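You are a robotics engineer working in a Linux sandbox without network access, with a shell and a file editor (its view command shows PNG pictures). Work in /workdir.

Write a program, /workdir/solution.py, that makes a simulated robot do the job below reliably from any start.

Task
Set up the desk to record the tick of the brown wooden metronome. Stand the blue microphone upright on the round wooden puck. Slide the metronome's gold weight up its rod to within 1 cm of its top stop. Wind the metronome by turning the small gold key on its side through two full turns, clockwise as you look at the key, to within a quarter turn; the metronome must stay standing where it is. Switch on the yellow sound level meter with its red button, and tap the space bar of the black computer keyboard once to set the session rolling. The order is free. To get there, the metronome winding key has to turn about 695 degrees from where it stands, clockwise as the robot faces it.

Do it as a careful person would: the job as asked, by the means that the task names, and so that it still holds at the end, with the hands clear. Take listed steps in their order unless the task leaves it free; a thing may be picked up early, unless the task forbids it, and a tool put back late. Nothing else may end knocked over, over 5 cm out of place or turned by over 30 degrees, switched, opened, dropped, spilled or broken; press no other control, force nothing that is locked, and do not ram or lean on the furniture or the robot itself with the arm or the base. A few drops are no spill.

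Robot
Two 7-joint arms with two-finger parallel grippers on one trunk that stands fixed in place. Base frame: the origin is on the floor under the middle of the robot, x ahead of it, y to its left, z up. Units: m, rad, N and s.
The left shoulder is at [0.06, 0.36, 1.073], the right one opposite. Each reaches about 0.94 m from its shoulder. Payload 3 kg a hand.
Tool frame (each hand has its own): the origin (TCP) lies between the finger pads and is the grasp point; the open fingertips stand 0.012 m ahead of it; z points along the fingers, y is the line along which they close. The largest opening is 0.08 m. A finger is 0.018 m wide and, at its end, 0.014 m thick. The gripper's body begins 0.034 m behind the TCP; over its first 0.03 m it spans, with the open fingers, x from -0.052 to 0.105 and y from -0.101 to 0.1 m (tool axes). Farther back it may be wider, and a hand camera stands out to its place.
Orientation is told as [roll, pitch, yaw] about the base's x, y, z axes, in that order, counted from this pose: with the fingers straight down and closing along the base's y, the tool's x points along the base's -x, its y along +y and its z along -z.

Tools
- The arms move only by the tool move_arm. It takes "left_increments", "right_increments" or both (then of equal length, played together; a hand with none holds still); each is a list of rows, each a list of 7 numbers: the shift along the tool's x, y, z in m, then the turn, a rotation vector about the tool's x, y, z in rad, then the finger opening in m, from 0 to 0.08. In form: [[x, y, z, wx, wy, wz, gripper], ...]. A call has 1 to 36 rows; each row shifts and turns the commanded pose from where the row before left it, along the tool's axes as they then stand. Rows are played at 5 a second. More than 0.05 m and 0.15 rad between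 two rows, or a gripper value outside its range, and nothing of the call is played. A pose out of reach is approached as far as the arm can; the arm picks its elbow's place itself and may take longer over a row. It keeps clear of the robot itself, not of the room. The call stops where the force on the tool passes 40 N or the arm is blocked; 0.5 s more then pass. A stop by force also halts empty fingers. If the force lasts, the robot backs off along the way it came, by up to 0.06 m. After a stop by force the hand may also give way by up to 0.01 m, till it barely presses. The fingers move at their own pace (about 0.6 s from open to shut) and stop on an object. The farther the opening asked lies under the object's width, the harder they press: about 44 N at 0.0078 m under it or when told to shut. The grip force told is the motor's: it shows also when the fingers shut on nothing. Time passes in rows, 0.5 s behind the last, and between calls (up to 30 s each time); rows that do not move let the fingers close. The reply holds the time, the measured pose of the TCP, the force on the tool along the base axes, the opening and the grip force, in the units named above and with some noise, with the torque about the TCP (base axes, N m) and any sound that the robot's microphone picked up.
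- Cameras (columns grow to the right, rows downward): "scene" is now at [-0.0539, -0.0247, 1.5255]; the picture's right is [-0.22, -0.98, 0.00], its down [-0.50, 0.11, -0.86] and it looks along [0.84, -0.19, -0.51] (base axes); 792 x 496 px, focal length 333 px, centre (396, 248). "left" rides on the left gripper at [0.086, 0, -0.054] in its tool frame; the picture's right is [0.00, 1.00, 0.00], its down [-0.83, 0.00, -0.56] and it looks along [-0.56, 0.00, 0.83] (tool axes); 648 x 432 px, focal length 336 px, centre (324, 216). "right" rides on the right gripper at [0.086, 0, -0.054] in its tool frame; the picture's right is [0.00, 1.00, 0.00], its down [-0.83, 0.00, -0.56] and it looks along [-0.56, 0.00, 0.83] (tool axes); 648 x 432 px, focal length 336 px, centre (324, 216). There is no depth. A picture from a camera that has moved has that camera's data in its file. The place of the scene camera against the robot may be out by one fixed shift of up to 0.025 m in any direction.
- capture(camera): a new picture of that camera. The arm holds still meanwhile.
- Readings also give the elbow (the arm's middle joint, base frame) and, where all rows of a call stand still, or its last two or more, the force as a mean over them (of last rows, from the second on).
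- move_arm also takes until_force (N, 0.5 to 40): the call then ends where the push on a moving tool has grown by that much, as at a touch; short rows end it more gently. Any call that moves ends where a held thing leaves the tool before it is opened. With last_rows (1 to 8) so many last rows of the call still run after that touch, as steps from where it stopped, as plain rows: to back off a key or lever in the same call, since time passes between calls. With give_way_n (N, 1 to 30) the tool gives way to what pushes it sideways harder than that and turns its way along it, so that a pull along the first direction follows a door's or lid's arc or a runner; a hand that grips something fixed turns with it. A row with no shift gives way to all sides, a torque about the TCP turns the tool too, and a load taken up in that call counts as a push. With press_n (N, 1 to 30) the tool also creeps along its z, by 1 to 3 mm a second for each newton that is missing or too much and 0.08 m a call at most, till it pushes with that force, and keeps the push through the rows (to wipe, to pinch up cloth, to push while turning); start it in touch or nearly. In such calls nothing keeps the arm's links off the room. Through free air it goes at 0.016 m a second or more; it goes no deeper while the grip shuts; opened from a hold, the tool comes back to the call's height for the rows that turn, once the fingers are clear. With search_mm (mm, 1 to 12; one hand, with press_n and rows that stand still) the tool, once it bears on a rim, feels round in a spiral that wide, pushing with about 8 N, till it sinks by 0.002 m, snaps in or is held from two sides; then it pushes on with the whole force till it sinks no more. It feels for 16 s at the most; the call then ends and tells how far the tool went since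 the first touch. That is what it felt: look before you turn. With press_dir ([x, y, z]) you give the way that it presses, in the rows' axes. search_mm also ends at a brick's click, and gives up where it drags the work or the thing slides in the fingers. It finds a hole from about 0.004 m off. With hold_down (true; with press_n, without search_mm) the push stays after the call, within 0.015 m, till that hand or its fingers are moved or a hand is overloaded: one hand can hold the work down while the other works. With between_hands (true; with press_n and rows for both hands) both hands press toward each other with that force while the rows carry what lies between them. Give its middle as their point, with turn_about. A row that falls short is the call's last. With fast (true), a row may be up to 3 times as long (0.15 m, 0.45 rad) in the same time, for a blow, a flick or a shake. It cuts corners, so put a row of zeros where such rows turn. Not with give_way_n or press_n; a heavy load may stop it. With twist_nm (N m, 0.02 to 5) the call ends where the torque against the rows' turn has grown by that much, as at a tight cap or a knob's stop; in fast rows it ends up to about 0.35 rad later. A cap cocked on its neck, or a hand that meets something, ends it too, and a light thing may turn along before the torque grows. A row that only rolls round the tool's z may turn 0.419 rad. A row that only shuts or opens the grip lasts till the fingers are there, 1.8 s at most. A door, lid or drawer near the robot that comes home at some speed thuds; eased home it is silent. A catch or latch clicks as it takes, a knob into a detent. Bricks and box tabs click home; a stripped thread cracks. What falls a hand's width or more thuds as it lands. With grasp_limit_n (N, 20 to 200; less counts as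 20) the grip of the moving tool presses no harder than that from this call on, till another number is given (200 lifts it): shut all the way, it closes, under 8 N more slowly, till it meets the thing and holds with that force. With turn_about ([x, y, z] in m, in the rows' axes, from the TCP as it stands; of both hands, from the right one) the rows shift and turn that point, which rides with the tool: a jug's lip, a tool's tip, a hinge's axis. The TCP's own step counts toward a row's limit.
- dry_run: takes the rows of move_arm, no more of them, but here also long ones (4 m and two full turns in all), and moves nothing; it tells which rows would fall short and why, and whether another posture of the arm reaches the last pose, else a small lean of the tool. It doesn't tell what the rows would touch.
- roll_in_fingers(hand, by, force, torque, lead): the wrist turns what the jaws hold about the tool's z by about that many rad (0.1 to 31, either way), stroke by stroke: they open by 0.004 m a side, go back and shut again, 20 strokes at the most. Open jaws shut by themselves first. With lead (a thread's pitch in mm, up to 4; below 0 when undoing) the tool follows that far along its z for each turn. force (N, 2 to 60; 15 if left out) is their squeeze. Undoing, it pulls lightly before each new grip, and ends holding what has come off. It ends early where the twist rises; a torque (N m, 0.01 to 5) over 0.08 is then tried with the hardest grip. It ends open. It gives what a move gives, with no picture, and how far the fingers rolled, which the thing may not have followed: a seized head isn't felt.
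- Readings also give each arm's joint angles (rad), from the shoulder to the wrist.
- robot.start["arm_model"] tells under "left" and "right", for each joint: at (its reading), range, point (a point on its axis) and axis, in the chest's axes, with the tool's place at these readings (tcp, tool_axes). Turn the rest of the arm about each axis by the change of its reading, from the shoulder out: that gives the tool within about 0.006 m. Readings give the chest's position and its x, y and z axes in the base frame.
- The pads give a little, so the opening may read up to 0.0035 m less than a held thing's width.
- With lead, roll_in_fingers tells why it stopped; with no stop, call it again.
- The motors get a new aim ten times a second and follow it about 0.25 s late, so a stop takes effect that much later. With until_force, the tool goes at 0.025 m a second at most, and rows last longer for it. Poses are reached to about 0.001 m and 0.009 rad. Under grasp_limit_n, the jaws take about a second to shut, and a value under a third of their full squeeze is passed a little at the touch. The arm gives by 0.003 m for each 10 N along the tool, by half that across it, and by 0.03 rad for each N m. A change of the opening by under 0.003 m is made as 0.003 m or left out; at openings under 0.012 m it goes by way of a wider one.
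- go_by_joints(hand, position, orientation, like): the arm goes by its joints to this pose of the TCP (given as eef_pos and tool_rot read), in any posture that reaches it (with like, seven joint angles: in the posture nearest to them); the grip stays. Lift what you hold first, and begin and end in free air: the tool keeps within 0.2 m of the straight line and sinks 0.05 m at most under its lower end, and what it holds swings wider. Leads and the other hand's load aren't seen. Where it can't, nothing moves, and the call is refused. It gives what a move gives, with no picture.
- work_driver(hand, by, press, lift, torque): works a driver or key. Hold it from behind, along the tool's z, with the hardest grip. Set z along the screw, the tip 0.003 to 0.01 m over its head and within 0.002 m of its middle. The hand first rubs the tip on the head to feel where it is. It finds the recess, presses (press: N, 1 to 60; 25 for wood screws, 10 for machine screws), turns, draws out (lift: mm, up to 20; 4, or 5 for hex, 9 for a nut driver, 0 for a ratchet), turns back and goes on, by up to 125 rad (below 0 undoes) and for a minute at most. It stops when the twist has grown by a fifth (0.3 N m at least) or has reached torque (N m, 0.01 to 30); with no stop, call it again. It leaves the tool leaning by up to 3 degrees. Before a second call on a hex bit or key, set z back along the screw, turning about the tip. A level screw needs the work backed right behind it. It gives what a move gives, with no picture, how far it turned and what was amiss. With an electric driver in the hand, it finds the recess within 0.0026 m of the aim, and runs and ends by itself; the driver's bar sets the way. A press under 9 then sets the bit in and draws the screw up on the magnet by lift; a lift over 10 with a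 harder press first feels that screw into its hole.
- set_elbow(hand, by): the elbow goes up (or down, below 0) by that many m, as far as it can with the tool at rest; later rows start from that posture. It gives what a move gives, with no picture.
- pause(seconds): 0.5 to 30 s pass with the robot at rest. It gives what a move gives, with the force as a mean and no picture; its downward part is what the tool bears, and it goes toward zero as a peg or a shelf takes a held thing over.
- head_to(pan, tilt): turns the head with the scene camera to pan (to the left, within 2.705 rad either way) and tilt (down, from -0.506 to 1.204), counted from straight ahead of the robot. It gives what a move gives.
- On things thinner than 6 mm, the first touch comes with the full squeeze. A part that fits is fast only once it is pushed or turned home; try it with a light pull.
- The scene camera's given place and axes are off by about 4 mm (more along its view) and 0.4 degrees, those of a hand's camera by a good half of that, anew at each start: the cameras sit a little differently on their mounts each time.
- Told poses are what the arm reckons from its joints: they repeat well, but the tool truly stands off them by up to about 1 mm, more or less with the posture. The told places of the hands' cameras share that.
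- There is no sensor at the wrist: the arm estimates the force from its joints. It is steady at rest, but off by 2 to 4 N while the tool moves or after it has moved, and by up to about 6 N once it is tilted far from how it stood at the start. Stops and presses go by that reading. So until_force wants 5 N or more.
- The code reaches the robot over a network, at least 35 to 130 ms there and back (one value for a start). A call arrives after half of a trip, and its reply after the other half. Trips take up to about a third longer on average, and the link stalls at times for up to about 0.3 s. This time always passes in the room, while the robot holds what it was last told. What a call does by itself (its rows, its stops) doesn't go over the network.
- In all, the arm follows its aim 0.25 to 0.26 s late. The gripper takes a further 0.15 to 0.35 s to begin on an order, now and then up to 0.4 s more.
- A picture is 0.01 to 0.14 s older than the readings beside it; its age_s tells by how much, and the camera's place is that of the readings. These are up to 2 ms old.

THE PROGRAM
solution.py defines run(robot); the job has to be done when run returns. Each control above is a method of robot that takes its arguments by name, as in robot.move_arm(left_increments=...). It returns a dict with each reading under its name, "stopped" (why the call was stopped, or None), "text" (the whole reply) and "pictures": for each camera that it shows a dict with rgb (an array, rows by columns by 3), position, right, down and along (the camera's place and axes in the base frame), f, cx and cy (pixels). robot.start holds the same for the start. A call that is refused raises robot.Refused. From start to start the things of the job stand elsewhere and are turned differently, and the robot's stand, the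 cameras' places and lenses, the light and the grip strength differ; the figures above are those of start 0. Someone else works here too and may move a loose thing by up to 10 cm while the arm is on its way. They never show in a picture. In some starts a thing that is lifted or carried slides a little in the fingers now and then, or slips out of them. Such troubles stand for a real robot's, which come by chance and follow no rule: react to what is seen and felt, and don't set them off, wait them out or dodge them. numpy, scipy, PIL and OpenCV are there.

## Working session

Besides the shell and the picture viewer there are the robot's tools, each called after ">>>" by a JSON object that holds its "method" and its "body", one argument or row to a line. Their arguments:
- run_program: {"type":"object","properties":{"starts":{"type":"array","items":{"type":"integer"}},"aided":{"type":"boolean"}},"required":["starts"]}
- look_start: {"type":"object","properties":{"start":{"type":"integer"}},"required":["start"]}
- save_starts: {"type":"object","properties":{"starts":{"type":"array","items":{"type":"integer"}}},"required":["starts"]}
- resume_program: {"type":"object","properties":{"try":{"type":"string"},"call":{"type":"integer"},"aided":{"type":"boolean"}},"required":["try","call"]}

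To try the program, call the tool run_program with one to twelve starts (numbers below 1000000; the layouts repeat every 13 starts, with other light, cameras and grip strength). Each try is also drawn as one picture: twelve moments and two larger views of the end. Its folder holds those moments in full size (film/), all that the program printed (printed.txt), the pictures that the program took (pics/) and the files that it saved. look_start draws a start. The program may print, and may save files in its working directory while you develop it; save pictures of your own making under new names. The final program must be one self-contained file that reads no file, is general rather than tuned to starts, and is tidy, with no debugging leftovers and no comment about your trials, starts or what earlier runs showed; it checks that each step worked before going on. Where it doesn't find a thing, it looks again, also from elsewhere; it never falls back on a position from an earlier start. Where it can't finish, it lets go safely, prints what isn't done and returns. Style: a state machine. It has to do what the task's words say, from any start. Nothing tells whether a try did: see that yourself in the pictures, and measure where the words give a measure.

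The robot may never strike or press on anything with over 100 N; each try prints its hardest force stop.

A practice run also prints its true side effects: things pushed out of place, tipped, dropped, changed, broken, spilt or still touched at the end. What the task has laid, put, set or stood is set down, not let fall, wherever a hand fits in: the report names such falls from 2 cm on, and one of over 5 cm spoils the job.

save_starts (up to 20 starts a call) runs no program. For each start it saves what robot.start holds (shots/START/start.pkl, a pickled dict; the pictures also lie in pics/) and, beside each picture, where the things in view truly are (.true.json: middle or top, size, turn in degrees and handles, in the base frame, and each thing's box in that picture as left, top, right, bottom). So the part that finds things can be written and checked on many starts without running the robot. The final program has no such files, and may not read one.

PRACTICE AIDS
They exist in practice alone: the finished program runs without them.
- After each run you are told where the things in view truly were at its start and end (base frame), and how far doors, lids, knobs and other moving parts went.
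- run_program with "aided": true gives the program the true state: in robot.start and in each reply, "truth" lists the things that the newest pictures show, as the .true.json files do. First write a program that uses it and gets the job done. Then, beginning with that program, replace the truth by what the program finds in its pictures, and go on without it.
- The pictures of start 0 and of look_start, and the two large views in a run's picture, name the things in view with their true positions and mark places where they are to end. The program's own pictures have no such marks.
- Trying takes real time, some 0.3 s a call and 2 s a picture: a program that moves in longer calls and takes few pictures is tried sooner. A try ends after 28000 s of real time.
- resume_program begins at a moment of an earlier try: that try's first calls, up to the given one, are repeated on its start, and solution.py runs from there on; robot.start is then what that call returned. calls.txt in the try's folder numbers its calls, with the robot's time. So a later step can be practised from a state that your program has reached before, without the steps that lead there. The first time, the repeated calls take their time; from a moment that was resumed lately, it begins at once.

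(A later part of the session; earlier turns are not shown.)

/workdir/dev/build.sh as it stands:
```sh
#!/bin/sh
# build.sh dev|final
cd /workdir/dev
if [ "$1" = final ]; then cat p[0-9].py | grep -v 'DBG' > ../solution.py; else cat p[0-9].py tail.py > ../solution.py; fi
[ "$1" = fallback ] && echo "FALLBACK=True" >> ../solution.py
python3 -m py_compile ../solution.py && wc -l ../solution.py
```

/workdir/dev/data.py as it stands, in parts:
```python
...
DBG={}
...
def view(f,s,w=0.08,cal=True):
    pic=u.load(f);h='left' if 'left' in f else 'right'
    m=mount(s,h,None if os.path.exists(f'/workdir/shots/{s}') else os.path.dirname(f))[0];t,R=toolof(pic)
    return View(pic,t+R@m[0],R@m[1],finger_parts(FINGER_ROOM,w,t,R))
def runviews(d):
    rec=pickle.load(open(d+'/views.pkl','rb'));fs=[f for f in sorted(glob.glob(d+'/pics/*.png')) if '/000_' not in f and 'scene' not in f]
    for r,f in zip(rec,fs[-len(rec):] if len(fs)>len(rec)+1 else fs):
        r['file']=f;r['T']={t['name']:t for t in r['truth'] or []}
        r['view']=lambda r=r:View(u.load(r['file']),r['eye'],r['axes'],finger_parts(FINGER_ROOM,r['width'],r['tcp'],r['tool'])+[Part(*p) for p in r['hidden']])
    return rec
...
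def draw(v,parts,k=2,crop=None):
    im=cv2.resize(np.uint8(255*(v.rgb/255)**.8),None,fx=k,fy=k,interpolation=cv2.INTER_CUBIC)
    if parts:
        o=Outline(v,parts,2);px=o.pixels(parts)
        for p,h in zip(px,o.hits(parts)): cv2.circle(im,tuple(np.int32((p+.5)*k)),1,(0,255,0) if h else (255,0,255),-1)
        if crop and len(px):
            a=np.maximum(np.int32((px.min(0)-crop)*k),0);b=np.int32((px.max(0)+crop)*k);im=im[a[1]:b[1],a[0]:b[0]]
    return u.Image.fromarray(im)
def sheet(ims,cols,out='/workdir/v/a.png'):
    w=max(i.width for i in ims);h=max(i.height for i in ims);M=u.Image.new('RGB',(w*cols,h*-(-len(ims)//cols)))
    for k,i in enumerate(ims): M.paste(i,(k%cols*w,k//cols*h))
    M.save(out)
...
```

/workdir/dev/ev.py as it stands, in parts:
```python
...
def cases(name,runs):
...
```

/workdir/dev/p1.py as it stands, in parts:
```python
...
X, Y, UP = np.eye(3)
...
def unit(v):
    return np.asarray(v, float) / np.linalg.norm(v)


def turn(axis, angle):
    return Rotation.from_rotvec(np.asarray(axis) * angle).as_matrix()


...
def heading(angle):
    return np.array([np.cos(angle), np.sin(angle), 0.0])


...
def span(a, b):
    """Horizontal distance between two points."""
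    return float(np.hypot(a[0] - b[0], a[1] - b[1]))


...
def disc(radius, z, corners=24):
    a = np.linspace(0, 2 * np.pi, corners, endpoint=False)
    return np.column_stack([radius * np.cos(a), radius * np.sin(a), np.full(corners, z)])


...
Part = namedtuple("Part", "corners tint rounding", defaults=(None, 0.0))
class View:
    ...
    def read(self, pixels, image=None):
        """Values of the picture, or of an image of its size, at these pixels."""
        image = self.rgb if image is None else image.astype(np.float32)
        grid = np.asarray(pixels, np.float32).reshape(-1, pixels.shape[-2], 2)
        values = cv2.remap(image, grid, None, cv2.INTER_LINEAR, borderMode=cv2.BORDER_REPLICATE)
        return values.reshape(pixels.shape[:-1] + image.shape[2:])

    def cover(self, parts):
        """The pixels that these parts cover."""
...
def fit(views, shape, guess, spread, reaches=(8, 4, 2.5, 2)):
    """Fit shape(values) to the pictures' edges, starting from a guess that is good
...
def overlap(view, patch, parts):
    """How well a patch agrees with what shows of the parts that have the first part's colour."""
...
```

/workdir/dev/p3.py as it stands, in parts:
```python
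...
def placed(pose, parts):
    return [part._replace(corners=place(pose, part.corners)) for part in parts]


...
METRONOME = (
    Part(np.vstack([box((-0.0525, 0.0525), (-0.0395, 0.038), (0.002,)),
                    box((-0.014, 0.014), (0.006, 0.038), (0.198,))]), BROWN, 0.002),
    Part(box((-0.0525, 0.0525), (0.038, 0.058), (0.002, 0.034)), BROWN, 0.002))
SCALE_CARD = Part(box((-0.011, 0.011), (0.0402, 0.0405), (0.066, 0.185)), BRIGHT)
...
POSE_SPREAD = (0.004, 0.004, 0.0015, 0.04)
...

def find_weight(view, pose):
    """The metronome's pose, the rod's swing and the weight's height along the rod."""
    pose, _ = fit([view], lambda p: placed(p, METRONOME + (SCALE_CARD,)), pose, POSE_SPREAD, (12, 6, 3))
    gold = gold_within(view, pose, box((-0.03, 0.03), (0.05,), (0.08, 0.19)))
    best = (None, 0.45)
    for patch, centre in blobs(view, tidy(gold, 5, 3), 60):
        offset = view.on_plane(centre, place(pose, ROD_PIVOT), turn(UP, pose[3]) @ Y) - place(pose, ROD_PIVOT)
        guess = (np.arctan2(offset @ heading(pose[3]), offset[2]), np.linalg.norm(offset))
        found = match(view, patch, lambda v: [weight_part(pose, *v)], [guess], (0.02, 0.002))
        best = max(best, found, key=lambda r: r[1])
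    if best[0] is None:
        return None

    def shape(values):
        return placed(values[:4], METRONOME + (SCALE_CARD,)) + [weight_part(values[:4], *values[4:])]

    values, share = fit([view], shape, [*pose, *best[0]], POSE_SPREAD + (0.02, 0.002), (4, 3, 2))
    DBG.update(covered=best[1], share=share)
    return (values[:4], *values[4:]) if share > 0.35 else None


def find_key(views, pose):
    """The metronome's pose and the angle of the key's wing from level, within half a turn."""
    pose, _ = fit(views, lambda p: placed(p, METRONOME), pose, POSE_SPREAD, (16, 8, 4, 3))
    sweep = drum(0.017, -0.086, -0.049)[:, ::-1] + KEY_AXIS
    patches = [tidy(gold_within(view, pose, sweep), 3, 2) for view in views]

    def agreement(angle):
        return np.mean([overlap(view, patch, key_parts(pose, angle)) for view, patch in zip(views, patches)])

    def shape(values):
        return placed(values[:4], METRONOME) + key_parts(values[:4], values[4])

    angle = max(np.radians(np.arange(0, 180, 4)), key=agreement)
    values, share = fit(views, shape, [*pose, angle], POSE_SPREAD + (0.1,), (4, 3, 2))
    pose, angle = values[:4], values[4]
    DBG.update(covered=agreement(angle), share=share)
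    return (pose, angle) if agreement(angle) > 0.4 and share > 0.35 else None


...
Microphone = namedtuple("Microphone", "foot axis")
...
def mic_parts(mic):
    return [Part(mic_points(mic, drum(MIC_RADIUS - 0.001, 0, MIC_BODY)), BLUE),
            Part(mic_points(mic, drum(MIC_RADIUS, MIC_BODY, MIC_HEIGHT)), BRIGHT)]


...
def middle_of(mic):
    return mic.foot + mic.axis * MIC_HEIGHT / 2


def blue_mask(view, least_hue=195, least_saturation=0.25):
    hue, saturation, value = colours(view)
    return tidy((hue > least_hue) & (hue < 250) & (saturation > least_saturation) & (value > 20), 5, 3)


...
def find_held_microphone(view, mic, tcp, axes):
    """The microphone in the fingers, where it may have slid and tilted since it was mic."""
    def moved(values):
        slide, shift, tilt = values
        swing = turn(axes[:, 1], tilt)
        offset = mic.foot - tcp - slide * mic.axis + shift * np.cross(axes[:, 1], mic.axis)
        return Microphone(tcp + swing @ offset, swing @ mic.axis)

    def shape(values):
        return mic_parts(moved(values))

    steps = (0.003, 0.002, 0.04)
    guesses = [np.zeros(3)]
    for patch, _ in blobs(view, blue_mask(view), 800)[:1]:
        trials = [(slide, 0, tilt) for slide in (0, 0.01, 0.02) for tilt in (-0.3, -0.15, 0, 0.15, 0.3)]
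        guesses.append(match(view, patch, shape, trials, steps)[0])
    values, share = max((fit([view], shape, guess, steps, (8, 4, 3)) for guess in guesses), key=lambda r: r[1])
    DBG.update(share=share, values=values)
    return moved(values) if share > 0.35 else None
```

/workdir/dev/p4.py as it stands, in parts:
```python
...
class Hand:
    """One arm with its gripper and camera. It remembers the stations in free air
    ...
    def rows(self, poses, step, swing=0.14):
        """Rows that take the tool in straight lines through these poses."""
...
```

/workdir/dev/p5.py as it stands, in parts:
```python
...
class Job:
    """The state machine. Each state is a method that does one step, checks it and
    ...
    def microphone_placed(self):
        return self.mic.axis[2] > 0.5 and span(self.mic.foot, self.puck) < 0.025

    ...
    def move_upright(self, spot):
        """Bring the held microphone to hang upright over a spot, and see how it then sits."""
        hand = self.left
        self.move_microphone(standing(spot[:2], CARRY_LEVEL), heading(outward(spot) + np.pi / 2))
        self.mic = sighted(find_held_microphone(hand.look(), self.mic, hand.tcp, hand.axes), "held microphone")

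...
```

```bash
cd /workdir/dev && python3 - <<'E'
def sub(f,old,new):
    s=open(f).read();assert s.count(old)==1,(f,old,s.count(old));open(f,'w').write(s.replace(old,new))
sub('p3.py','''def find_weight(view, pose):
    """The metronome's pose, the rod's swing and the weight's height along the rod."""
    pose, _ = fit([view], lambda p: placed(p, METRONOME + (SCALE_CARD,)), pose, POSE_SPREAD, (12, 6, 3))
''','''def refit(views, parts, pose, reaches):
    """The best fit of the metronome's parts from guesses on and round a pose."""
    shifts = np.pad(np.vstack([np.zeros(3), disc(0.005, 0, 4)]), ((0, 0), (0, 1)))
    fits = [fit(views, lambda p: placed(p, parts), pose + shift, POSE_SPREAD, reaches) for shift in shifts]
    return max(fits, key=lambda found: found[1])[0]


def find_weight(view, pose):
    """The metronome's pose, the rod's swing and the weight's height along the rod."""
    pose = refit([view], METRONOME + (SCALE_CARD,), pose, (12, 6, 3))
''')
sub('p3.py','''    pose, _ = fit(views, lambda p: placed(p, METRONOME), pose, POSE_SPREAD, (16, 8, 4, 3))
''','''    pose = refit(views, METRONOME, pose, (16, 8, 4, 3))
''')
E
python3 ev.py find_weight '016*' '010*' '009*' | cut -c1-120 | awk '{$2="";print}' | sed 's/ \+/ /g' | head -40; tail -4 ../runs/016_start45/calls.txt
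cat > ../solution.py <<'E'
def run(robot):
    r=robot.move_arm(left_increments=[[0,0,0.002,0,0,0,0]]*12,until_force=7)
    print(r['left_eef_pos'],r['text'].split('\n')[-3:])
    r=robot.pause(seconds=0.5)
    r=robot.move_arm(left_increments=[[0,0,-0.012,0,0,0,0]]*2)
E
```

```text
009_start24 approach_wei [ 0.6 1.5 0.1 17. -3.1 0.6] {'covered': 0.76, 'share': 0.93} 0.1
009_start24 approach_wei [ 0.1 1.2 0. 3.7 -2.1 1. ] {'covered': 0.92, 'share': 0.91} 0.2
009_start24 raise_weight [0.4 1.2 0.2 9.8 0. 0.3] {'covered': 0.89, 'share': 0.86} 0.2
009_start32 approach_wei [ 0.4 1.2 0.4 -4.7 2.4 0.8] {'covered': 0.89, 'share': 0.92} 0.1
009_start32 approach_wei [0.8 0.8 0.5 6.8 1.1 1.1] {'covered': 0.9, 'share': 0.9} 0.1
009_start32 raise_weight [ 0.7 1.3 0.1 -1. 1.6 0.1] {'covered': 0.87, 'share': 0.8} 0.2
009_start7 approach_wei [ 0.3 0.1 -0.1 7.1 5.4 0.5] {'covered': 0.89, 'share': 0.81} 0.1
009_start7 approach_wei [ 0.1 -0.1 0.1 -0.3 -4.6 1.1] {'covered': 0.92, 'share': 0.89} 0.2
009_start7 raise_weight [-0.2 -0.2 0.6 -3.4 -4. 1. ] {'covered': 0.89, 'share': 0.78} 0.1
009_start8 approach_wei [-0.1 0.9 -0.2 -2.5 -5.2 0.2] {'covered': 0.86, 'share': 0.92} 0.1
009_start8 approach_wei [-0.3 1. -0.1 -5.5 -5.4 1.1] {'covered': 0.8, 'share': 0.9} 0.1
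009_start8 raise_weight [ 0.5 1.1 0.1 11.4 -3.9 0.4] {'covered': 0.87, 'share': 0.84} 0.2
010_start1 approach_wei [-0.3 0.6 -0.4 4.8 -2.8 1.1] {'covered': 0.91, 'share': 0.9} 0.1
010_start1 leave_weight [-0.3 0.6 -0.3 6.7 -2.4 0.7] {'covered': 0.93, 'share': 0.92} 0.2
010_start2 approach_wei [-0.7 1.2 -1.2 8.3 -2.7 1.7] {'covered': 0.92, 'share': 0.91} 0.2
010_start2 leave_weight [-0.5 1.4 -1.1 7.7 -0.2 1.1] {'covered': 0.91, 'share': 0.92} 0.2
010_start5 approach_wei [ 0.2 0.9 -0.5 13.6 -2.2 1.6] {'covered': 0.91, 'share': 0.91} 0.2
010_start5 leave_weight [ 0.4 0.8 -0.5 15.1 -1.2 1.3] {'covered': 0.89, 'share': 0.89} 0.2
016_start39 approach_wei [0. 0. 0. 0. 0. 0.] {'covered': 0.91, 'share': 0.9} 0.2
016_start39 leave_weight [-0. 0. 0. 0. -0. 0.] {'covered': 0.92, 'share': 0.89} 0.2
016_start42 approach_wei [ 0. -0. -0. 0. -0. 0.] {'covered': 0.89, 'share': 0.95} 0.2
016_start42 leave_weight [0. 0. 0. 0. 0. 0.] {'covered': 0.92, 'share': 0.94} 0.2
016_start45 approach_wei None {'covered': 0.92, 'share': 0.9} 0.2
016_start45 approach_wei [-0. 0. 0. -0. -0.1 0. ] {'covered': 0.9, 'share': 0.95} 0.2
016_start45 leave_weight [0. 0. 0. 0. 0. 0.] {'covered': 0.92, 'share': 0.94} 0.2
016_start47 approach_wei [0. 0. 0. 0. 0. 0.] {'covered': 0.84, 'share': 0.87} 0.1
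016_start47 leave_weight [-0. -0. -0. -0.1 0. -0. ] {'covered': 0.84, 'share': 0.88} 0.1
016_start49 approach_wei [0. 0. 0. 0.1 0. 0. ] {'covered': 0.87, 'share': 0.93} 0.1
016_start49 leave_weight [0. 0. 0. 0. 0. 0.] {'covered': 0.89, 'share': 0.91} 0.1
016_start51 approach_wei [-0. -0. 0. -0.1 0.1 -0. ] {'covered': 0.91, 'share': 0.93} 0.2
016_start51 leave_weight [ 0. -0. -0. -0. -0. 0.] {'covered': 0.93, 'share': 0.9} 0.1
128 240.5 s move_arm
129 244.3 s move_arm
130 246.5 s move_arm
131 249.5 s move_arm
```

>>> {"method": "resume_program", "body": {
  "try": "016_start45",
  "call": 128
}}

```text
start 45: the program ran to its end; ended at 245 s after 3 calls; force stops 0; side effects: none; picture: runs/017_start45/film.png
truly, at the start (base frame, m): ribbon microphone middle [0.781, 0.218, 0.835], turned -123.0 degrees; record rest puck middle [0.77, 0.08, 0.77], turned -90.0 degrees; metronome weight middle [0.65, -0.23, 0.902], slid to 0.04 (shut 0.0, open 0.075); metronome winding key middle [0.579, -0.28, 0.79], turned to 25.0 degrees (shut 0.0, open 360.0); level meter power button middle [0.782, -0.09, 0.791], slid to -0.0 (shut 0.0, open 0.003); space bar middle [0.588, 0.18, 0.784], slid to -0.0 (shut 0.0, open 0.004); metronome rod middle [0.65, -0.23, 0.877], turned to 0.0 degrees (shut 0.0, open 22.0); metronome middle [0.65, -0.269, 0.86], turned 180.0 degrees; m key middle [0.606, 0.145, 0.784], slid to -0.0 (shut 0.0, open 0.004); n key middle [0.606, 0.164, 0.784], slid to -0.0 (shut 0.0, open 0.004); comma key middle [0.606, 0.126, 0.784], slid to -0.0 (shut 0.0, open 0.004); j key middle [0.625, 0.154, 0.784], slid to -0.0 (shut 0.0, open 0.004); k key middle [0.624, 0.136, 0.784], slid to -0.0 (shut 0.0, open 0.004); right alt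 key middle [0.587, 0.11, 0.784], slid to -0.0 (shut 0.0, open 0.004); b key middle [0.606, 0.183, 0.784], slid to -0.0 (shut 0.0, open 0.004); period key middle [0.605, 0.108, 0.784], slid to -0.0 (shut 0.0, open 0.004)
truly, at the end (base frame, m): ribbon microphone middle [0.771, 0.081, 0.855], turned -133.0 degrees; record rest puck middle [0.77, 0.08, 0.77], turned -90.0 degrees; metronome weight middle [0.645, -0.224, 0.934], slid to 0.0721 (shut 0.0, open 0.075); metronome winding key middle [0.576, -0.276, 0.79], turned to 727.9 degrees (shut 0.0, open 360.0); level meter power button middle [0.782, -0.09, 0.791], slid to -0.0 (shut 0.0, open 0.003); space bar middle [0.588, 0.18, 0.784], slid to -0.0 (shut 0.0, open 0.004); b key middle [0.606, 0.183, 0.784], slid to -0.0 (shut 0.0, open 0.004); n key middle [0.606, 0.164, 0.784], slid to -0.0 (shut 0.0, open 0.004); v key middle [0.607, 0.201, 0.784], slid to -0.0 (shut 0.0, open 0.004); m key middle [0.606, 0.145, 0.784], slid to -0.0 (shut 0.0, open 0.004); h key middle [0.625, 0.173, 0.784], slid to -0.0 (shut 0.0, open 0.004); g key middle [0.625, 0.192, 0.784], slid to -0.0 (shut 0.0, open 0.004); c key middle [0.607, 0.22, 0.784], slid to -0.0 (shut 0.0, open 0.004); j key middle [0.625, 0.154, 0.784], slid to -0.0 (shut 0.0, open 0.004); f key middle [0.625, 0.21, 0.784], slid to -0.0 (shut 0.0, open 0.004); comma key middle [0.606, 0.126, 0.784], slid to -0.0 (shut 0.0, open 0.004)
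truly, parts that move: metronome weight slides from 0 (shut) to 75 (open) mm: 40 at the start, 40 to 72.4 on the way, 72.1 at the end; metronome winding key turns from 0 (shut) to 360 (open) degrees: 25 at the start, 24.6 to 727.9 on the way, 727.9 at the end; level meter power button slides from 0 (shut) to 3 (open) mm: -0 at the start, -0 to -0 on the way, -0 at the end; space bar slides from 0 (shut) to 4 (open) mm: -0 at the start, -0 to 3.5 on the way, -0 at the end; metronome rod turns from 0 (shut) to 22 (open) degrees: 0 at the start, 0 to 0.1 on the way, 0 at the end; m key slides from 0 (shut) to 4 (open) mm: -0 at the start, -0 to -0 on the way, -0 at the end; n key slides from 0 (shut) to 4 (open) mm: -0 at the start, -0 to -0 on the way, -0 at the end; comma key slides from 0 (shut) to 4 (open) mm: -0 at the start, -0 to -0 on the way, -0 at the end
[0.5795, 0.1803, 0.7981] ['head pan, tilt: [-0.058, 0.901]', 'heard: click', "stopped in row 11 (left hand): the force on the tool changed by as much as was asked; the commanded pose now lies on the row's line, as far along as the tool got"]
```

```bash
cd /workdir/runs; for d in 009_* 010_* 016_*; do echo -n "$d: "; grep "FIND display_glow" $d/log.txt | awk '{printf "%.2f ",$3}'; echo -n " | "; grep -E "FIND find_microphone" $d/log.txt | sed -E 's/.*foot=array\(\[([^]]*)\].*/\1/; s/ +//g' | awk -F, '{printf "(%.0f %.0f) ",$1*1000,$2*1000}'; echo -n " | ";  grep "FIND find_held" $d/log.txt | sed -E "s/.*'values': \[([^]]*)\].*/\1/" | awk -F, '{printf "%.0f/%.2f ",$1*1000,$3}'; echo; done
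```

```text
009_start1: 0.59 2.36  | (0 0) (0 0) (893 306) (893 306) (0 0) (895 306) (896 305) (891 306)  | -1/0.04 -0/0.01 -0/-0.01 
009_start15: 0.64 2.38  | (739 409) (740 409) (739 409) (736 408)  | -3/-0.03 -0/-0.00 4/-0.01 -0/-0.00 
009_start24: 0.62 2.46  | (837 350) (837 349) (837 349) (833 349)  | 2/-0.01 0/-0.01 -1/-0.01 
009_start32: 0.66 1.83  | (782 218) (782 218) (781 218) (781 218)  | -2/-0.01 -0/-0.00 0/-0.00 
009_start7: 0.64 2.05  | (790 388) (790 388) (789 388) (789 388)  | -3/-0.02 5/0.02 -2/-0.01 
009_start8: 0.64 2.24  | (629 366) (629 367) (628 367) (627 367)  | -3/-0.02 0/0.00 3/0.01 -3/-0.01 
010_start1: 0.59 2.34  | (894 305) (895 306) (893 306) (893 306) (894 85)  | 2/-0.01 0/0.04 -1/-0.05 0/-0.01 
010_start2: 0.65 2.02  | (740 407) (739 407) (739 408) (737 408) (834 671) (836 672) (834 671) (870 79)  | -3/-0.02 -0/-0.00 1/0.00 0/0.00 
010_start5: 0.62 1.66  | (770 169) (769 170) (769 170) (769 170) (800 672) (802 674) (818 699) (830 716) (817 697) (798 669) (798 669)  | -2/-0.01 0/0.00 0/-0.00 
016_start39: 0.62 2.21  | (776 314) (774 314) (775 314) (774 313) (820 32)  | -2/-0.02 -0/-0.00 0/-0.00 0/-0.00 
016_start42: 0.61 2.38  | (890 323) (891 324) (892 324) (892 324) (866 80)  | -2/-0.02 0/0.00 0/0.00 
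016_start45: 0.75 2.18  | (779 218) (778 218) (779 218) (779 218) (768 81)  | -2/-0.01 0/0.00 -0/-0.00 
016_start47: 0.62 2.34  | (628 366) (627 367) (628 368) (627 368) (772 79)  | -3/-0.02 1/0.00 1/0.00 -1/-0.00 
016_start49: 0.69 1.81  | (798 212) (799 212) (799 212) (799 212) (772 80)  | -3/-0.01 -0/-0.00 1/0.00 
016_start51: 0.59 2.43  | (845 286) (844 286) (845 286) (844 286) (820 30)  | -3/-0.02 0/-0.00 0/-0.00 
```

```bash
cd /workdir/dev && cat > slip.py <<'E'

Job.TASKS=Job.TASKS[3:4]
_play=Hand.play;_done=[0]
def _slip(s,rows,**o):
    want={775:('carry_microphone',.5),844:('centre_microphone',.3),893:('centre_microphone',.6)}[_K[0]] if _K else (None,0)
    if s.side=='left' and not _done[0] and _ST[0]==want[0] and s.opening==0:
        _done[0]=1;k=int((len(rows)-2)*want[1]);rows=[list(r) for r in rows]
        for r in rows[k:k+2]: r[6]=0.048
    return _play(s,rows,**o)
Hand.play=_slip;_K=[]
_tm_=Job.take_microphone
def _tk(s):
    if not _K: _K.append(min((775,844,893),key=lambda k:abs(k-s.mic.foot[0]*1000)))
    return _tm_(s)
Job.take_microphone=_tk
E
./build.sh dev; cat slip.py >> ../solution.py
```

```text
1320 ../solution.py
```

>>> {"method": "run_program", "body": {
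  "starts": [0,12,3],
  "aided": true
}}

```text
start 0: the program ran to its end; ended at 82 s after 52 calls; force stops 0; side effects: none; picture: runs/018_start0/film.png
truly, at the start (base frame, m): ribbon microphone middle [0.775, 0.314, 0.835], turned 64.0 degrees; record rest puck middle [0.82, 0.03, 0.77], turned -90.0 degrees; metronome weight middle [0.7, -0.28, 0.902], slid to 0.04 (shut 0.0, open 0.075); metronome winding key middle [0.629, -0.33, 0.79], turned to 25.0 degrees (shut 0.0, open 360.0); level meter power button middle [0.832, -0.14, 0.791], slid to -0.0 (shut 0.0, open 0.003); space bar middle [0.638, 0.13, 0.784], slid to -0.0 (shut 0.0, open 0.004); metronome rod middle [0.7, -0.28, 0.877], turned to 0.0 degrees (shut 0.0, open 22.0); alt key middle [0.639, 0.201, 0.784], slid to -0.0 (shut 0.0, open 0.004); v key middle [0.657, 0.151, 0.784], slid to -0.0 (shut 0.0, open 0.004); c key middle [0.657, 0.17, 0.784], slid to -0.0 (shut 0.0, open 0.004); b key middle [0.656, 0.133, 0.784], slid to -0.0 (shut 0.0, open 0.004); x key middle [0.657, 0.189, 0.784], slid to -0.0 (shut 0.0, open 0.004); n key middle [0.656, 0.114, 0.784], slid to -0.0 (shut 0.0, open 0.004); system key middle [0.639, 0.224, 0.784], slid to -0.0 (shut 0.0, open 0.004); z key middle [0.657, 0.207, 0.784], slid to -0.0 (shut 0.0, open 0.004); m key middle [0.656, 0.095, 0.784], slid to -0.0 (shut 0.0, open 0.004)
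truly, at the end (base frame, m): ribbon microphone middle [0.821, 0.031, 0.856], turned 44.0 degrees; record rest puck middle [0.82, 0.03, 0.77], turned -90.0 degrees; metronome weight middle [0.7, -0.28, 0.902], slid to 0.04 (shut 0.0, open 0.075); metronome winding key middle [0.629, -0.33, 0.79], turned to 25.0 degrees (shut 0.0, open 360.0); level meter power button middle [0.832, -0.14, 0.791], slid to -0.0 (shut 0.0, open 0.003); space bar middle [0.638, 0.13, 0.784], slid to -0.0 (shut 0.0, open 0.004); metronome rod middle [0.7, -0.28, 0.877], turned to 0.0 degrees (shut 0.0, open 22.0); control key middle [0.639, 0.247, 0.784], slid to -0.0 (shut 0.0, open 0.004); metronome middle [0.7, -0.319, 0.86], turned 180.0 degrees; system key middle [0.639, 0.224, 0.784], slid to -0.0 (shut 0.0, open 0.004); shift key middle [0.658, 0.238, 0.784], slid to -0.0 (shut 0.0, open 0.004); caps key middle [0.677, 0.242, 0.784], slid to -0.0 (shut 0.0, open 0.004); alt key middle [0.639, 0.201, 0.784], slid to -0.0 (shut 0.0, open 0.004); z key middle [0.657, 0.207, 0.784], slid to -0.0 (shut 0.0, open 0.004); a key middle [0.676, 0.216, 0.784], slid to -0.0 (shut 0.0, open 0.004); tab key middle [0.695, 0.244, 0.784], slid to -0.0 (shut 0.0, open 0.004)
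truly, parts that move: metronome weight slides from 0 (shut) to 75 (open) mm: 40 at the start, 40 to 40 on the way, 40 at the end; metronome winding key turns from 0 (shut) to 360 (open) degrees: 25 at the start, 25 to 25 on the way, 25 at the end; level meter power button slides from 0 (shut) to 3 (open) mm: -0 at the start, -0 to -0 on the way, -0 at the end; space bar slides from 0 (shut) to 4 (open) mm: -0 at the start, -0 to -0 on the way, -0 at the end; metronome rod turns from 0 (shut) to 22 (open) degrees: 0 at the start, 0 to 0 on the way, 0 at the end; alt key slides from 0 (shut) to 4 (open) mm: -0 at the start, -0 to -0 on the way, -0 at the end; v key slides from 0 (shut) to 4 (open) mm: -0 at the start, -0 to -0 on the way, -0 at the end; c key slides from 0 (shut) to 4 (open) mm: -0 at the start, -0 to -0 on the way, -0 at the end
Setback in standing the microphone on the puck: the microphone slipped from the fingers
The desk is set up.

start 12: the program ran to its end; ended at 49 s after 30 calls; force stops 0; side effects: none; picture: runs/018_start12/film.png
truly, at the start (base frame, m): ribbon microphone middle [0.844, 0.287, 0.835], turned 146.0 degrees; record rest puck middle [0.82, 0.03, 0.77], turned -90.0 degrees; metronome weight middle [0.7, -0.28, 0.902], slid to 0.04 (shut 0.0, open 0.075); metronome winding key middle [0.629, -0.33, 0.79], turned to 25.0 degrees (shut 0.0, open 360.0); level meter power button middle [0.832, -0.14, 0.791], slid to -0.0 (shut 0.0, open 0.003); space bar middle [0.638, 0.13, 0.784], slid to -0.0 (shut 0.0, open 0.004); metronome rod middle [0.7, -0.28, 0.877], turned to 0.0 degrees (shut 0.0, open 22.0); metronome middle [0.7, -0.319, 0.86], turned 180.0 degrees; right alt key middle [0.637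, 0.06, 0.784], slid to -0.0 (shut 0.0, open 0.004); b key middle [0.656, 0.133, 0.784], slid to -0.0 (shut 0.0, open 0.004); n key middle [0.656, 0.114, 0.784], slid to -0.0 (shut 0.0, open 0.004); v key middle [0.657, 0.151, 0.784], slid to -0.0 (shut 0.0, open 0.004); m key middle [0.656, 0.095, 0.784], slid to -0.0 (shut 0.0, open 0.004); alt key middle [0.639, 0.201, 0.784], slid to -0.0 (shut 0.0, open 0.004); c key middle [0.657, 0.17, 0.784], slid to -0.0 (shut 0.0, open 0.004); comma key middle [0.656, 0.076, 0.784], slid to -0.0 (shut 0.0, open 0.004)
truly, at the end (base frame, m): ribbon microphone middle [0.817, 0.04, 0.856], turned 126.0 degrees; record rest puck middle [0.82, 0.029, 0.77], turned -89.0 degrees; metronome weight middle [0.7, -0.28, 0.902], slid to 0.04 (shut 0.0, open 0.075); metronome winding key middle [0.629, -0.33, 0.79], turned to 25.0 degrees (shut 0.0, open 360.0); level meter power button middle [0.832, -0.14, 0.791], slid to -0.0 (shut 0.0, open 0.003); space bar middle [0.638, 0.13, 0.784], slid to -0.0 (shut 0.0, open 0.004); metronome rod middle [0.7, -0.28, 0.877], turned to 0.0 degrees (shut 0.0, open 22.0); control key middle [0.639, 0.247, 0.784], slid to -0.0 (shut 0.0, open 0.004); metronome middle [0.7, -0.319, 0.86], turned 180.0 degrees; system key middle [0.639, 0.224, 0.784], slid to -0.0 (shut 0.0, open 0.004); shift key middle [0.658, 0.238, 0.784], slid to -0.0 (shut 0.0, open 0.004); caps key middle [0.677, 0.242, 0.784], slid to -0.0 (shut 0.0, open 0.004); alt key middle [0.639, 0.201, 0.784], slid to -0.0 (shut 0.0, open 0.004); z key middle [0.657, 0.207, 0.784], slid to -0.0 (shut 0.0, open 0.004); a key middle [0.676, 0.216, 0.784], slid to -0.0 (shut 0.0, open 0.004); tab key middle [0.695, 0.244, 0.784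], slid to -0.0 (shut 0.0, open 0.004)
truly, parts that move: metronome weight slides from 0 (shut) to 75 (open) mm: 40 at the start, 40 to 40 on the way, 40 at the end; metronome winding key turns from 0 (shut) to 360 (open) degrees: 25 at the start, 25 to 25 on the way, 25 at the end; level meter power button slides from 0 (shut) to 3 (open) mm: -0 at the start, -0 to -0 on the way, -0 at the end; space bar slides from 0 (shut) to 4 (open) mm: -0 at the start, -0 to -0 on the way, -0 at the end; metronome rod turns from 0 (shut) to 22 (open) degrees: 0 at the start, 0 to 0 on the way, 0 at the end; right alt key slides from 0 (shut) to 4 (open) mm: -0 at the start, -0 to -0 on the way, -0 at the end; b key slides from 0 (shut) to 4 (open) mm: -0 at the start, -0 to -0 on the way, -0 at the end; n key slides from 0 (shut) to 4 (open) mm: -0 at the start, -0 to -0 on the way, -0 at the end
Setback in standing the microphone on the puck: the held microphone is out of sight
The desk is set up.

start 3: the program ran to its end; ended at 56 s after 32 calls; force stops 0; side effects: none; picture: runs/018_start3/film.png
truly, at the start (base frame, m): ribbon microphone middle [0.893, 0.325, 0.835], turned 82.0 degrees; record rest puck middle [0.87, 0.08, 0.77], turned -90.0 degrees; metronome weight middle [0.75, -0.23, 0.902], slid to 0.04 (shut 0.0, open 0.075); metronome winding key middle [0.679, -0.28, 0.79], turned to 25.0 degrees (shut 0.0, open 360.0); level meter power button middle [0.882, -0.09, 0.791], slid to -0.0 (shut 0.0, open 0.003); space bar middle [0.688, 0.18, 0.784], slid to -0.0 (shut 0.0, open 0.004); pop filter middle [0.619, 0.753, 1.114], turned to 0.0 degrees (shut 0.0, open 50.0); left shield wing middle [0.591, 0.955, 1.044], turned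 to 0.0 degrees (shut 0.0, open 45.0); metronome rod middle [0.75, -0.23, 0.877], turned to 0.0 degrees (shut 0.0, open 22.0); metronome middle [0.75, -0.269, 0.86], turned 180.0 degrees; piano volume knob middle [0.348, 0.851, 0.741], turned to 135.0 degrees (shut 0.0, open 270.0)
truly, at the end (base frame, m): ribbon microphone middle [0.87, 0.088, 0.855], turned 66.0 degrees; record rest puck middle [0.87, 0.08, 0.77], turned -90.0 degrees; metronome weight middle [0.75, -0.23, 0.902], slid to 0.04 (shut 0.0, open 0.075); metronome winding key middle [0.679, -0.28, 0.79], turned to 25.0 degrees (shut 0.0, open 360.0); level meter power button middle [0.882, -0.09, 0.791], slid to -0.0 (shut 0.0, open 0.003); space bar middle [0.688, 0.18, 0.784], slid to -0.0 (shut 0.0, open 0.004); metronome rod middle [0.75, -0.23, 0.877], turned to 0.0 degrees (shut 0.0, open 22.0); control key middle [0.689, 0.297, 0.784], slid to -0.0 (shut 0.0, open 0.004); system key middle [0.689, 0.274, 0.784], slid to -0.0 (shut 0.0, open 0.004); alt key middle [0.689, 0.25, 0.784], slid to -0.0 (shut 0.0, open 0.004); shift key middle [0.708, 0.288, 0.784], slid to -0.0 (shut 0.0, open 0.004); z key middle [0.707, 0.257, 0.784], slid to -0.0 (shut 0.0, open 0.004); x key middle [0.707, 0.238, 0.784], slid to -0.0 (shut 0.0, open 0.004); caps key middle [0.727, 0.292, 0.784], slid to -0.0 (shut 0.0, open 0.004); metronome middle [0.75, -0.269, 0.86], turned 180.0 degrees; a key middle [0.726, 0.266, 0.784], slid to -0.0 (shut 0.0, open 0.004)
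truly, parts that move: metronome weight slides from 0 (shut) to 75 (open) mm: 40 at the start, 40 to 40 on the way, 40 at the end; metronome winding key turns from 0 (shut) to 360 (open) degrees: 25 at the start, 25 to 25 on the way, 25 at the end; level meter power button slides from 0 (shut) to 3 (open) mm: -0 at the start, -0 to -0 on the way, -0 at the end; space bar slides from 0 (shut) to 4 (open) mm: -0 at the start, -0 to -0 on the way, -0 at the end; pop filter turns from 0 (shut) to 50 (open) degrees: 0 at the start, 0 to 0 on the way, 0 at the end; left shield wing turns from 0 (shut) to 45 (open) degrees: 0 at the start, 0 to 0 on the way, 0 at the end; metronome rod turns from 0 (shut) to 22 (open) degrees: 0 at the start, 0 to 0 on the way, 0 at the end; piano volume knob turns from 0 (shut) to 270 (open) degrees: 135 at the start, 135 to 135 on the way, 135 at the end
Setback in standing the microphone on the puck: the held microphone is out of sight
The desk is set up.
```

```bash
cd /workdir/dev && cat > t26.py <<'E'
from data import *
import sys
ims=[]
for d in sys.argv[1:]:
  rec=runviews('/workdir/runs/'+d)
  for i,r in enumerate(rec):
    for n,a,res in r['finds']:
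        if n=='find_held_microphone' and (res is None or i>=len(rec)-99 and len(ims)<0):
            v=r['view']();t=r['T'].get('ribbon microphone');m=Microphone(*a[0])
            DBG.clear();out=find_held_microphone(v,m,*a[1:])
            print(d,i,r['state'],t,m,r['tcp'],r['width'],DBG,out)
            ims.append(draw(v,mic_parts(out or m),1))
            im=np.uint8(v.rgb);k=blue_mask(v);im[k]=(im[k]*0.7+np.array([76,0,0])).astype(np.uint8);ims.append(u.Image.fromarray(im))
sheet(ims,2)
E
python3 t26.py 018_start12 018_start3 | cut -c1-520
```

```text
018_start12 9 centre_microphone {'name': 'ribbon microphone', 'centre': [0.816, 0.036, 0.857], 'size': [0.042, 0.042, 0.151], 'yaw': 127.0, 'tilt': 3, 'foot_top_z': [0.78, 0.934]} Microphone(foot=array([0.8192, 0.0308, 0.7971]), axis=array([ 0.005 , -0.0042,  1.    ])) [0.8217 0.0294 0.9255] 0.0424 {'share': 0.23529411764705882, 'values': array([-0.0008, -0.0024, -0.0177])} None
018_start3 9 centre_microphone {'name': 'ribbon microphone', 'centre': [0.87, 0.084, 0.857], 'size': [0.042, 0.042, 0.151], 'yaw': 66.0, 'tilt': 4, 'foot_top_z': [0.78, 0.934]} Microphone(foot=array([0.8704, 0.0799, 0.7975]), axis=array([-0.0006, -0.0018,  1.    ])) [0.8745 0.0782 0.9238] 0.0425 {'share': 0.18726591760299627, 'values': array([ 0.0001,  0.0011, -0.0025])} None
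```

View /workdir/v/a.png

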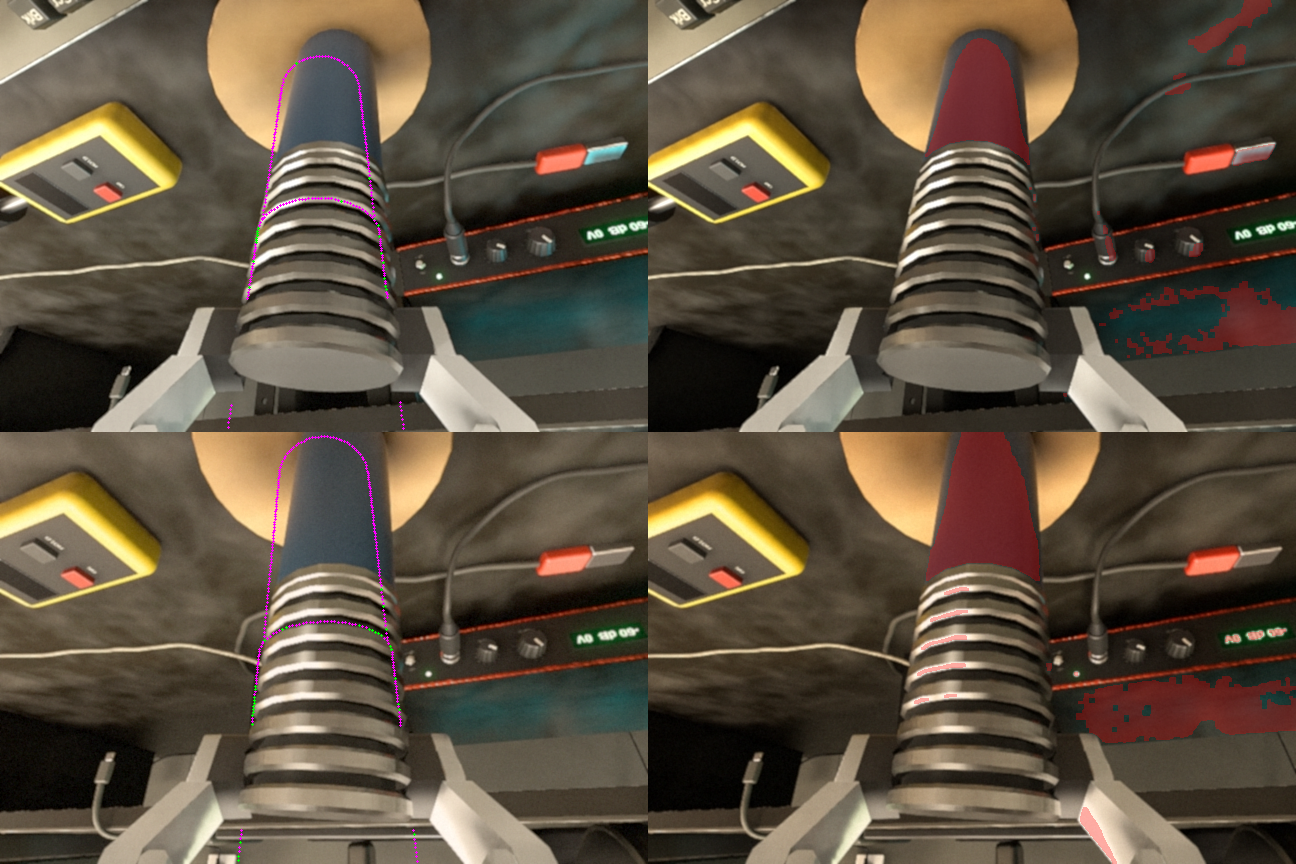

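```bash
cd /workdir/dev && cat > t27.py <<'E'
from data import *
import ev
from collections import defaultdict
D=defaultdict(list)
for d,r,T,v,a,res in ev.cases('find_held_microphone',sorted(x for p in ('009*','010*','016*') for x in glob.glob('/workdir/runs/'+p))):
    m,tcp,axes=a;ref=Microphone(*res)
    for slide,tilt in ((0.006,0),(0.012,0),(0.018,0),(0.008,.15),(0.008,-.15)):
        S=turn(axes[:,1],tilt);g=Microphone(tcp+S@(ref.foot-tcp+slide*ref.axis),S@ref.axis)
        out=find_held_microphone(v,g,tcp,axes)
        D[slide,tilt].append(np.nan if out is None else np.linalg.norm(out.foot-ref.foot)*1e3)
for k,x in D.items():
    x=np.array(x);print(k,len(x),'none',np.isnan(x).sum(),'err pct',np.nanpercentile(x,[50,90,100]).round(1),'>5mm',(x>5).sum())
E
python3 t27.py
```

```text
(0.006, 0) 51 none 1 err pct [4.2 5.  6.9] >5mm 6
(0.012, 0) 51 none 0 err pct [ 0.5 11.7 12.9] >5mm 10
(0.018, 0) 51 none 0 err pct [ 0.6 16.6 20.3] >5mm 9
(0.008, 0.15) 51 none 0 err pct [ 3.6  8.4 10.5] >5mm 12
(0.008, -0.15) 51 none 0 err pct [ 0.6  9.4 12.9] >5mm 9
```

```bash
cd /workdir/dev && cat > t28.py <<'E'
from data import *
import ev,time,sys
from collections import defaultdict
def held2(view, mic, tcp, axes):
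    def moved(values):
        slide, shift, tilt = values
        swing = turn(axes[:, 1], tilt)
        offset = mic.foot - tcp - slide * mic.axis + shift * np.cross(axes[:, 1], mic.axis)
        return Microphone(tcp + swing @ offset, swing @ mic.axis)
    def shape(values):
        return mic_parts(moved(values))
    def body(values):
        parts=shape(values)
        return parts
    trials = [(slide, 0, tilt) for slide in np.arange(-0.004, 0.025, 0.004) for tilt in np.arange(-0.3, 0.31, 0.075)]
    room = view.cover([Part(np.vstack([shape(t)[0].corners for t in trials]))])
    blue = blue_mask(view) & room & view.free
    trials.sort(key=lambda t: overlap(view, blue, shape(t)))
    fits = [fit([view], shape, t, (0.003, 0.002, 0.04), R) for t in trials[-N:]]
    values, share = max(fits, key=lambda f: f[1] + W*overlap(view, blue, shape(f[0])))
    return moved(values) if share > 0.35 else None
C=[(r,T,v,a) for d,r,T,v,a,res in ev.cases('find_held_microphone',sorted(x for p in ('009*','010*','011*','015*') for x in glob.glob('/workdir/runs/'+p))) if 'ribbon microphone' in r['T']]
def test(f,name):
    E=[];t0=time.time()
    for k,(r,T,v,a) in enumerate(C):
        m,tcp,axes=a;t=r['T']['ribbon microphone'];c=np.array(t['centre']);ax=unit(tcp-c) if False else UP
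        foot=c-0.0755*UP
        for slide,tilt in ((0,0),(0.007,0),(0.015,0),(0.008,.15*(-1)**k)):
            S=turn(axes[:,1],tilt);g=Microphone(tcp+S@(foot-tcp+slide*UP),S@UP)
            out=f(v,g,tcp,axes)
            E.append([np.nan]*2 if out is None else [abs(middle_of(out)[2]-c[2])*1e3,span(middle_of(out),c)*1e3])
    E=np.array(E);print(name,len(E),'none',np.isnan(E[:,0]).sum(),'z',np.nanpercentile(E[:,0],[50,90,98,100]).round(1),'xy',np.nanpercentile(E[:,1],[50,90,98,100]).round(1),round((time.time()-t0)/len(E),2),flush=True)
test(find_held_microphone,'old')
for N,W,R in ((4,1,(8,4,3)),(4,3,(8,4,3)),(8,2,(6,4,3))): test(held2,(N,W,R))
E
time python3 t28.py
```

```text
old 204 none 1 z [ 3.   7.3 13.  17.3] xy [1.8 4.  5.6 9. ] 0.12
(4, 1, (8, 4, 3)) 204 none 0 z [2.9 4.2 5.3 6.6] xy [1.6 3.4 5.2 5.5] 0.22
(4, 3, (8, 4, 3)) 204 none 0 z [3.  4.2 5.5 6.6] xy [1.6 3.1 4.2 5.2] 0.23
(8, 2, (6, 4, 3)) 204 none 0 z [2.8 4.1 4.4 4.6] xy [1.6 3.1 4.4 5.2] 0.4
real	3m16.837s
user	3m10.814s
sys	0m5.070s
```

```bash
cd /workdir/dev && python3 - <<'E'
def sub(f,old,new):
    s=open(f).read();assert s.count(old)==1,(f,old,s.count(old));open(f,'w').write(s.replace(old,new))
s=open('p3.py').read()
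old=s[s.index("    steps = (0.003, 0.002, 0.04)\n"):s.index("    DBG.update(share=share, values=values)")]
sub('p3.py',old,'''    trials = [(slide, 0, tilt) for slide in np.arange(-0.004, 0.025, 0.004) for tilt in np.linspace(-0.3, 0.3, 9)]
    blue = blue_mask(view) & view.free & view.cover([Part(np.vstack([shape(t)[0].corners for t in trials]))])
    trials.sort(key=lambda trial: overlap(view, blue, shape(trial)))
    fits = [fit([view], shape, trial, (0.003, 0.002, 0.04), (6, 4, 3)) for trial in trials[-8:]]
    values, share = max(fits, key=lambda found: found[1] + 2 * overlap(view, blue, shape(found[0])))
''')
sub('p5.py','span(self.mic.foot, self.puck) < 0.025','span(self.mic.foot, self.puck) < 0.015')
E
cat > offc.py <<'E'

Job.TASKS=Job.TASKS[3:4]
_sm=Job.set_microphone;_done=[0]
def _s2(s):
    if not _done[0]:
        _done[0]=1;s.move_upright(s.puck+0.032*heading(0.3 if s.puck[0]>0.85 else -2.5))
    return _sm(s)
Job.set_microphone=_s2
E
./build.sh dev; cat offc.py >> ../solution.py
```

```text
1319 ../solution.py
```

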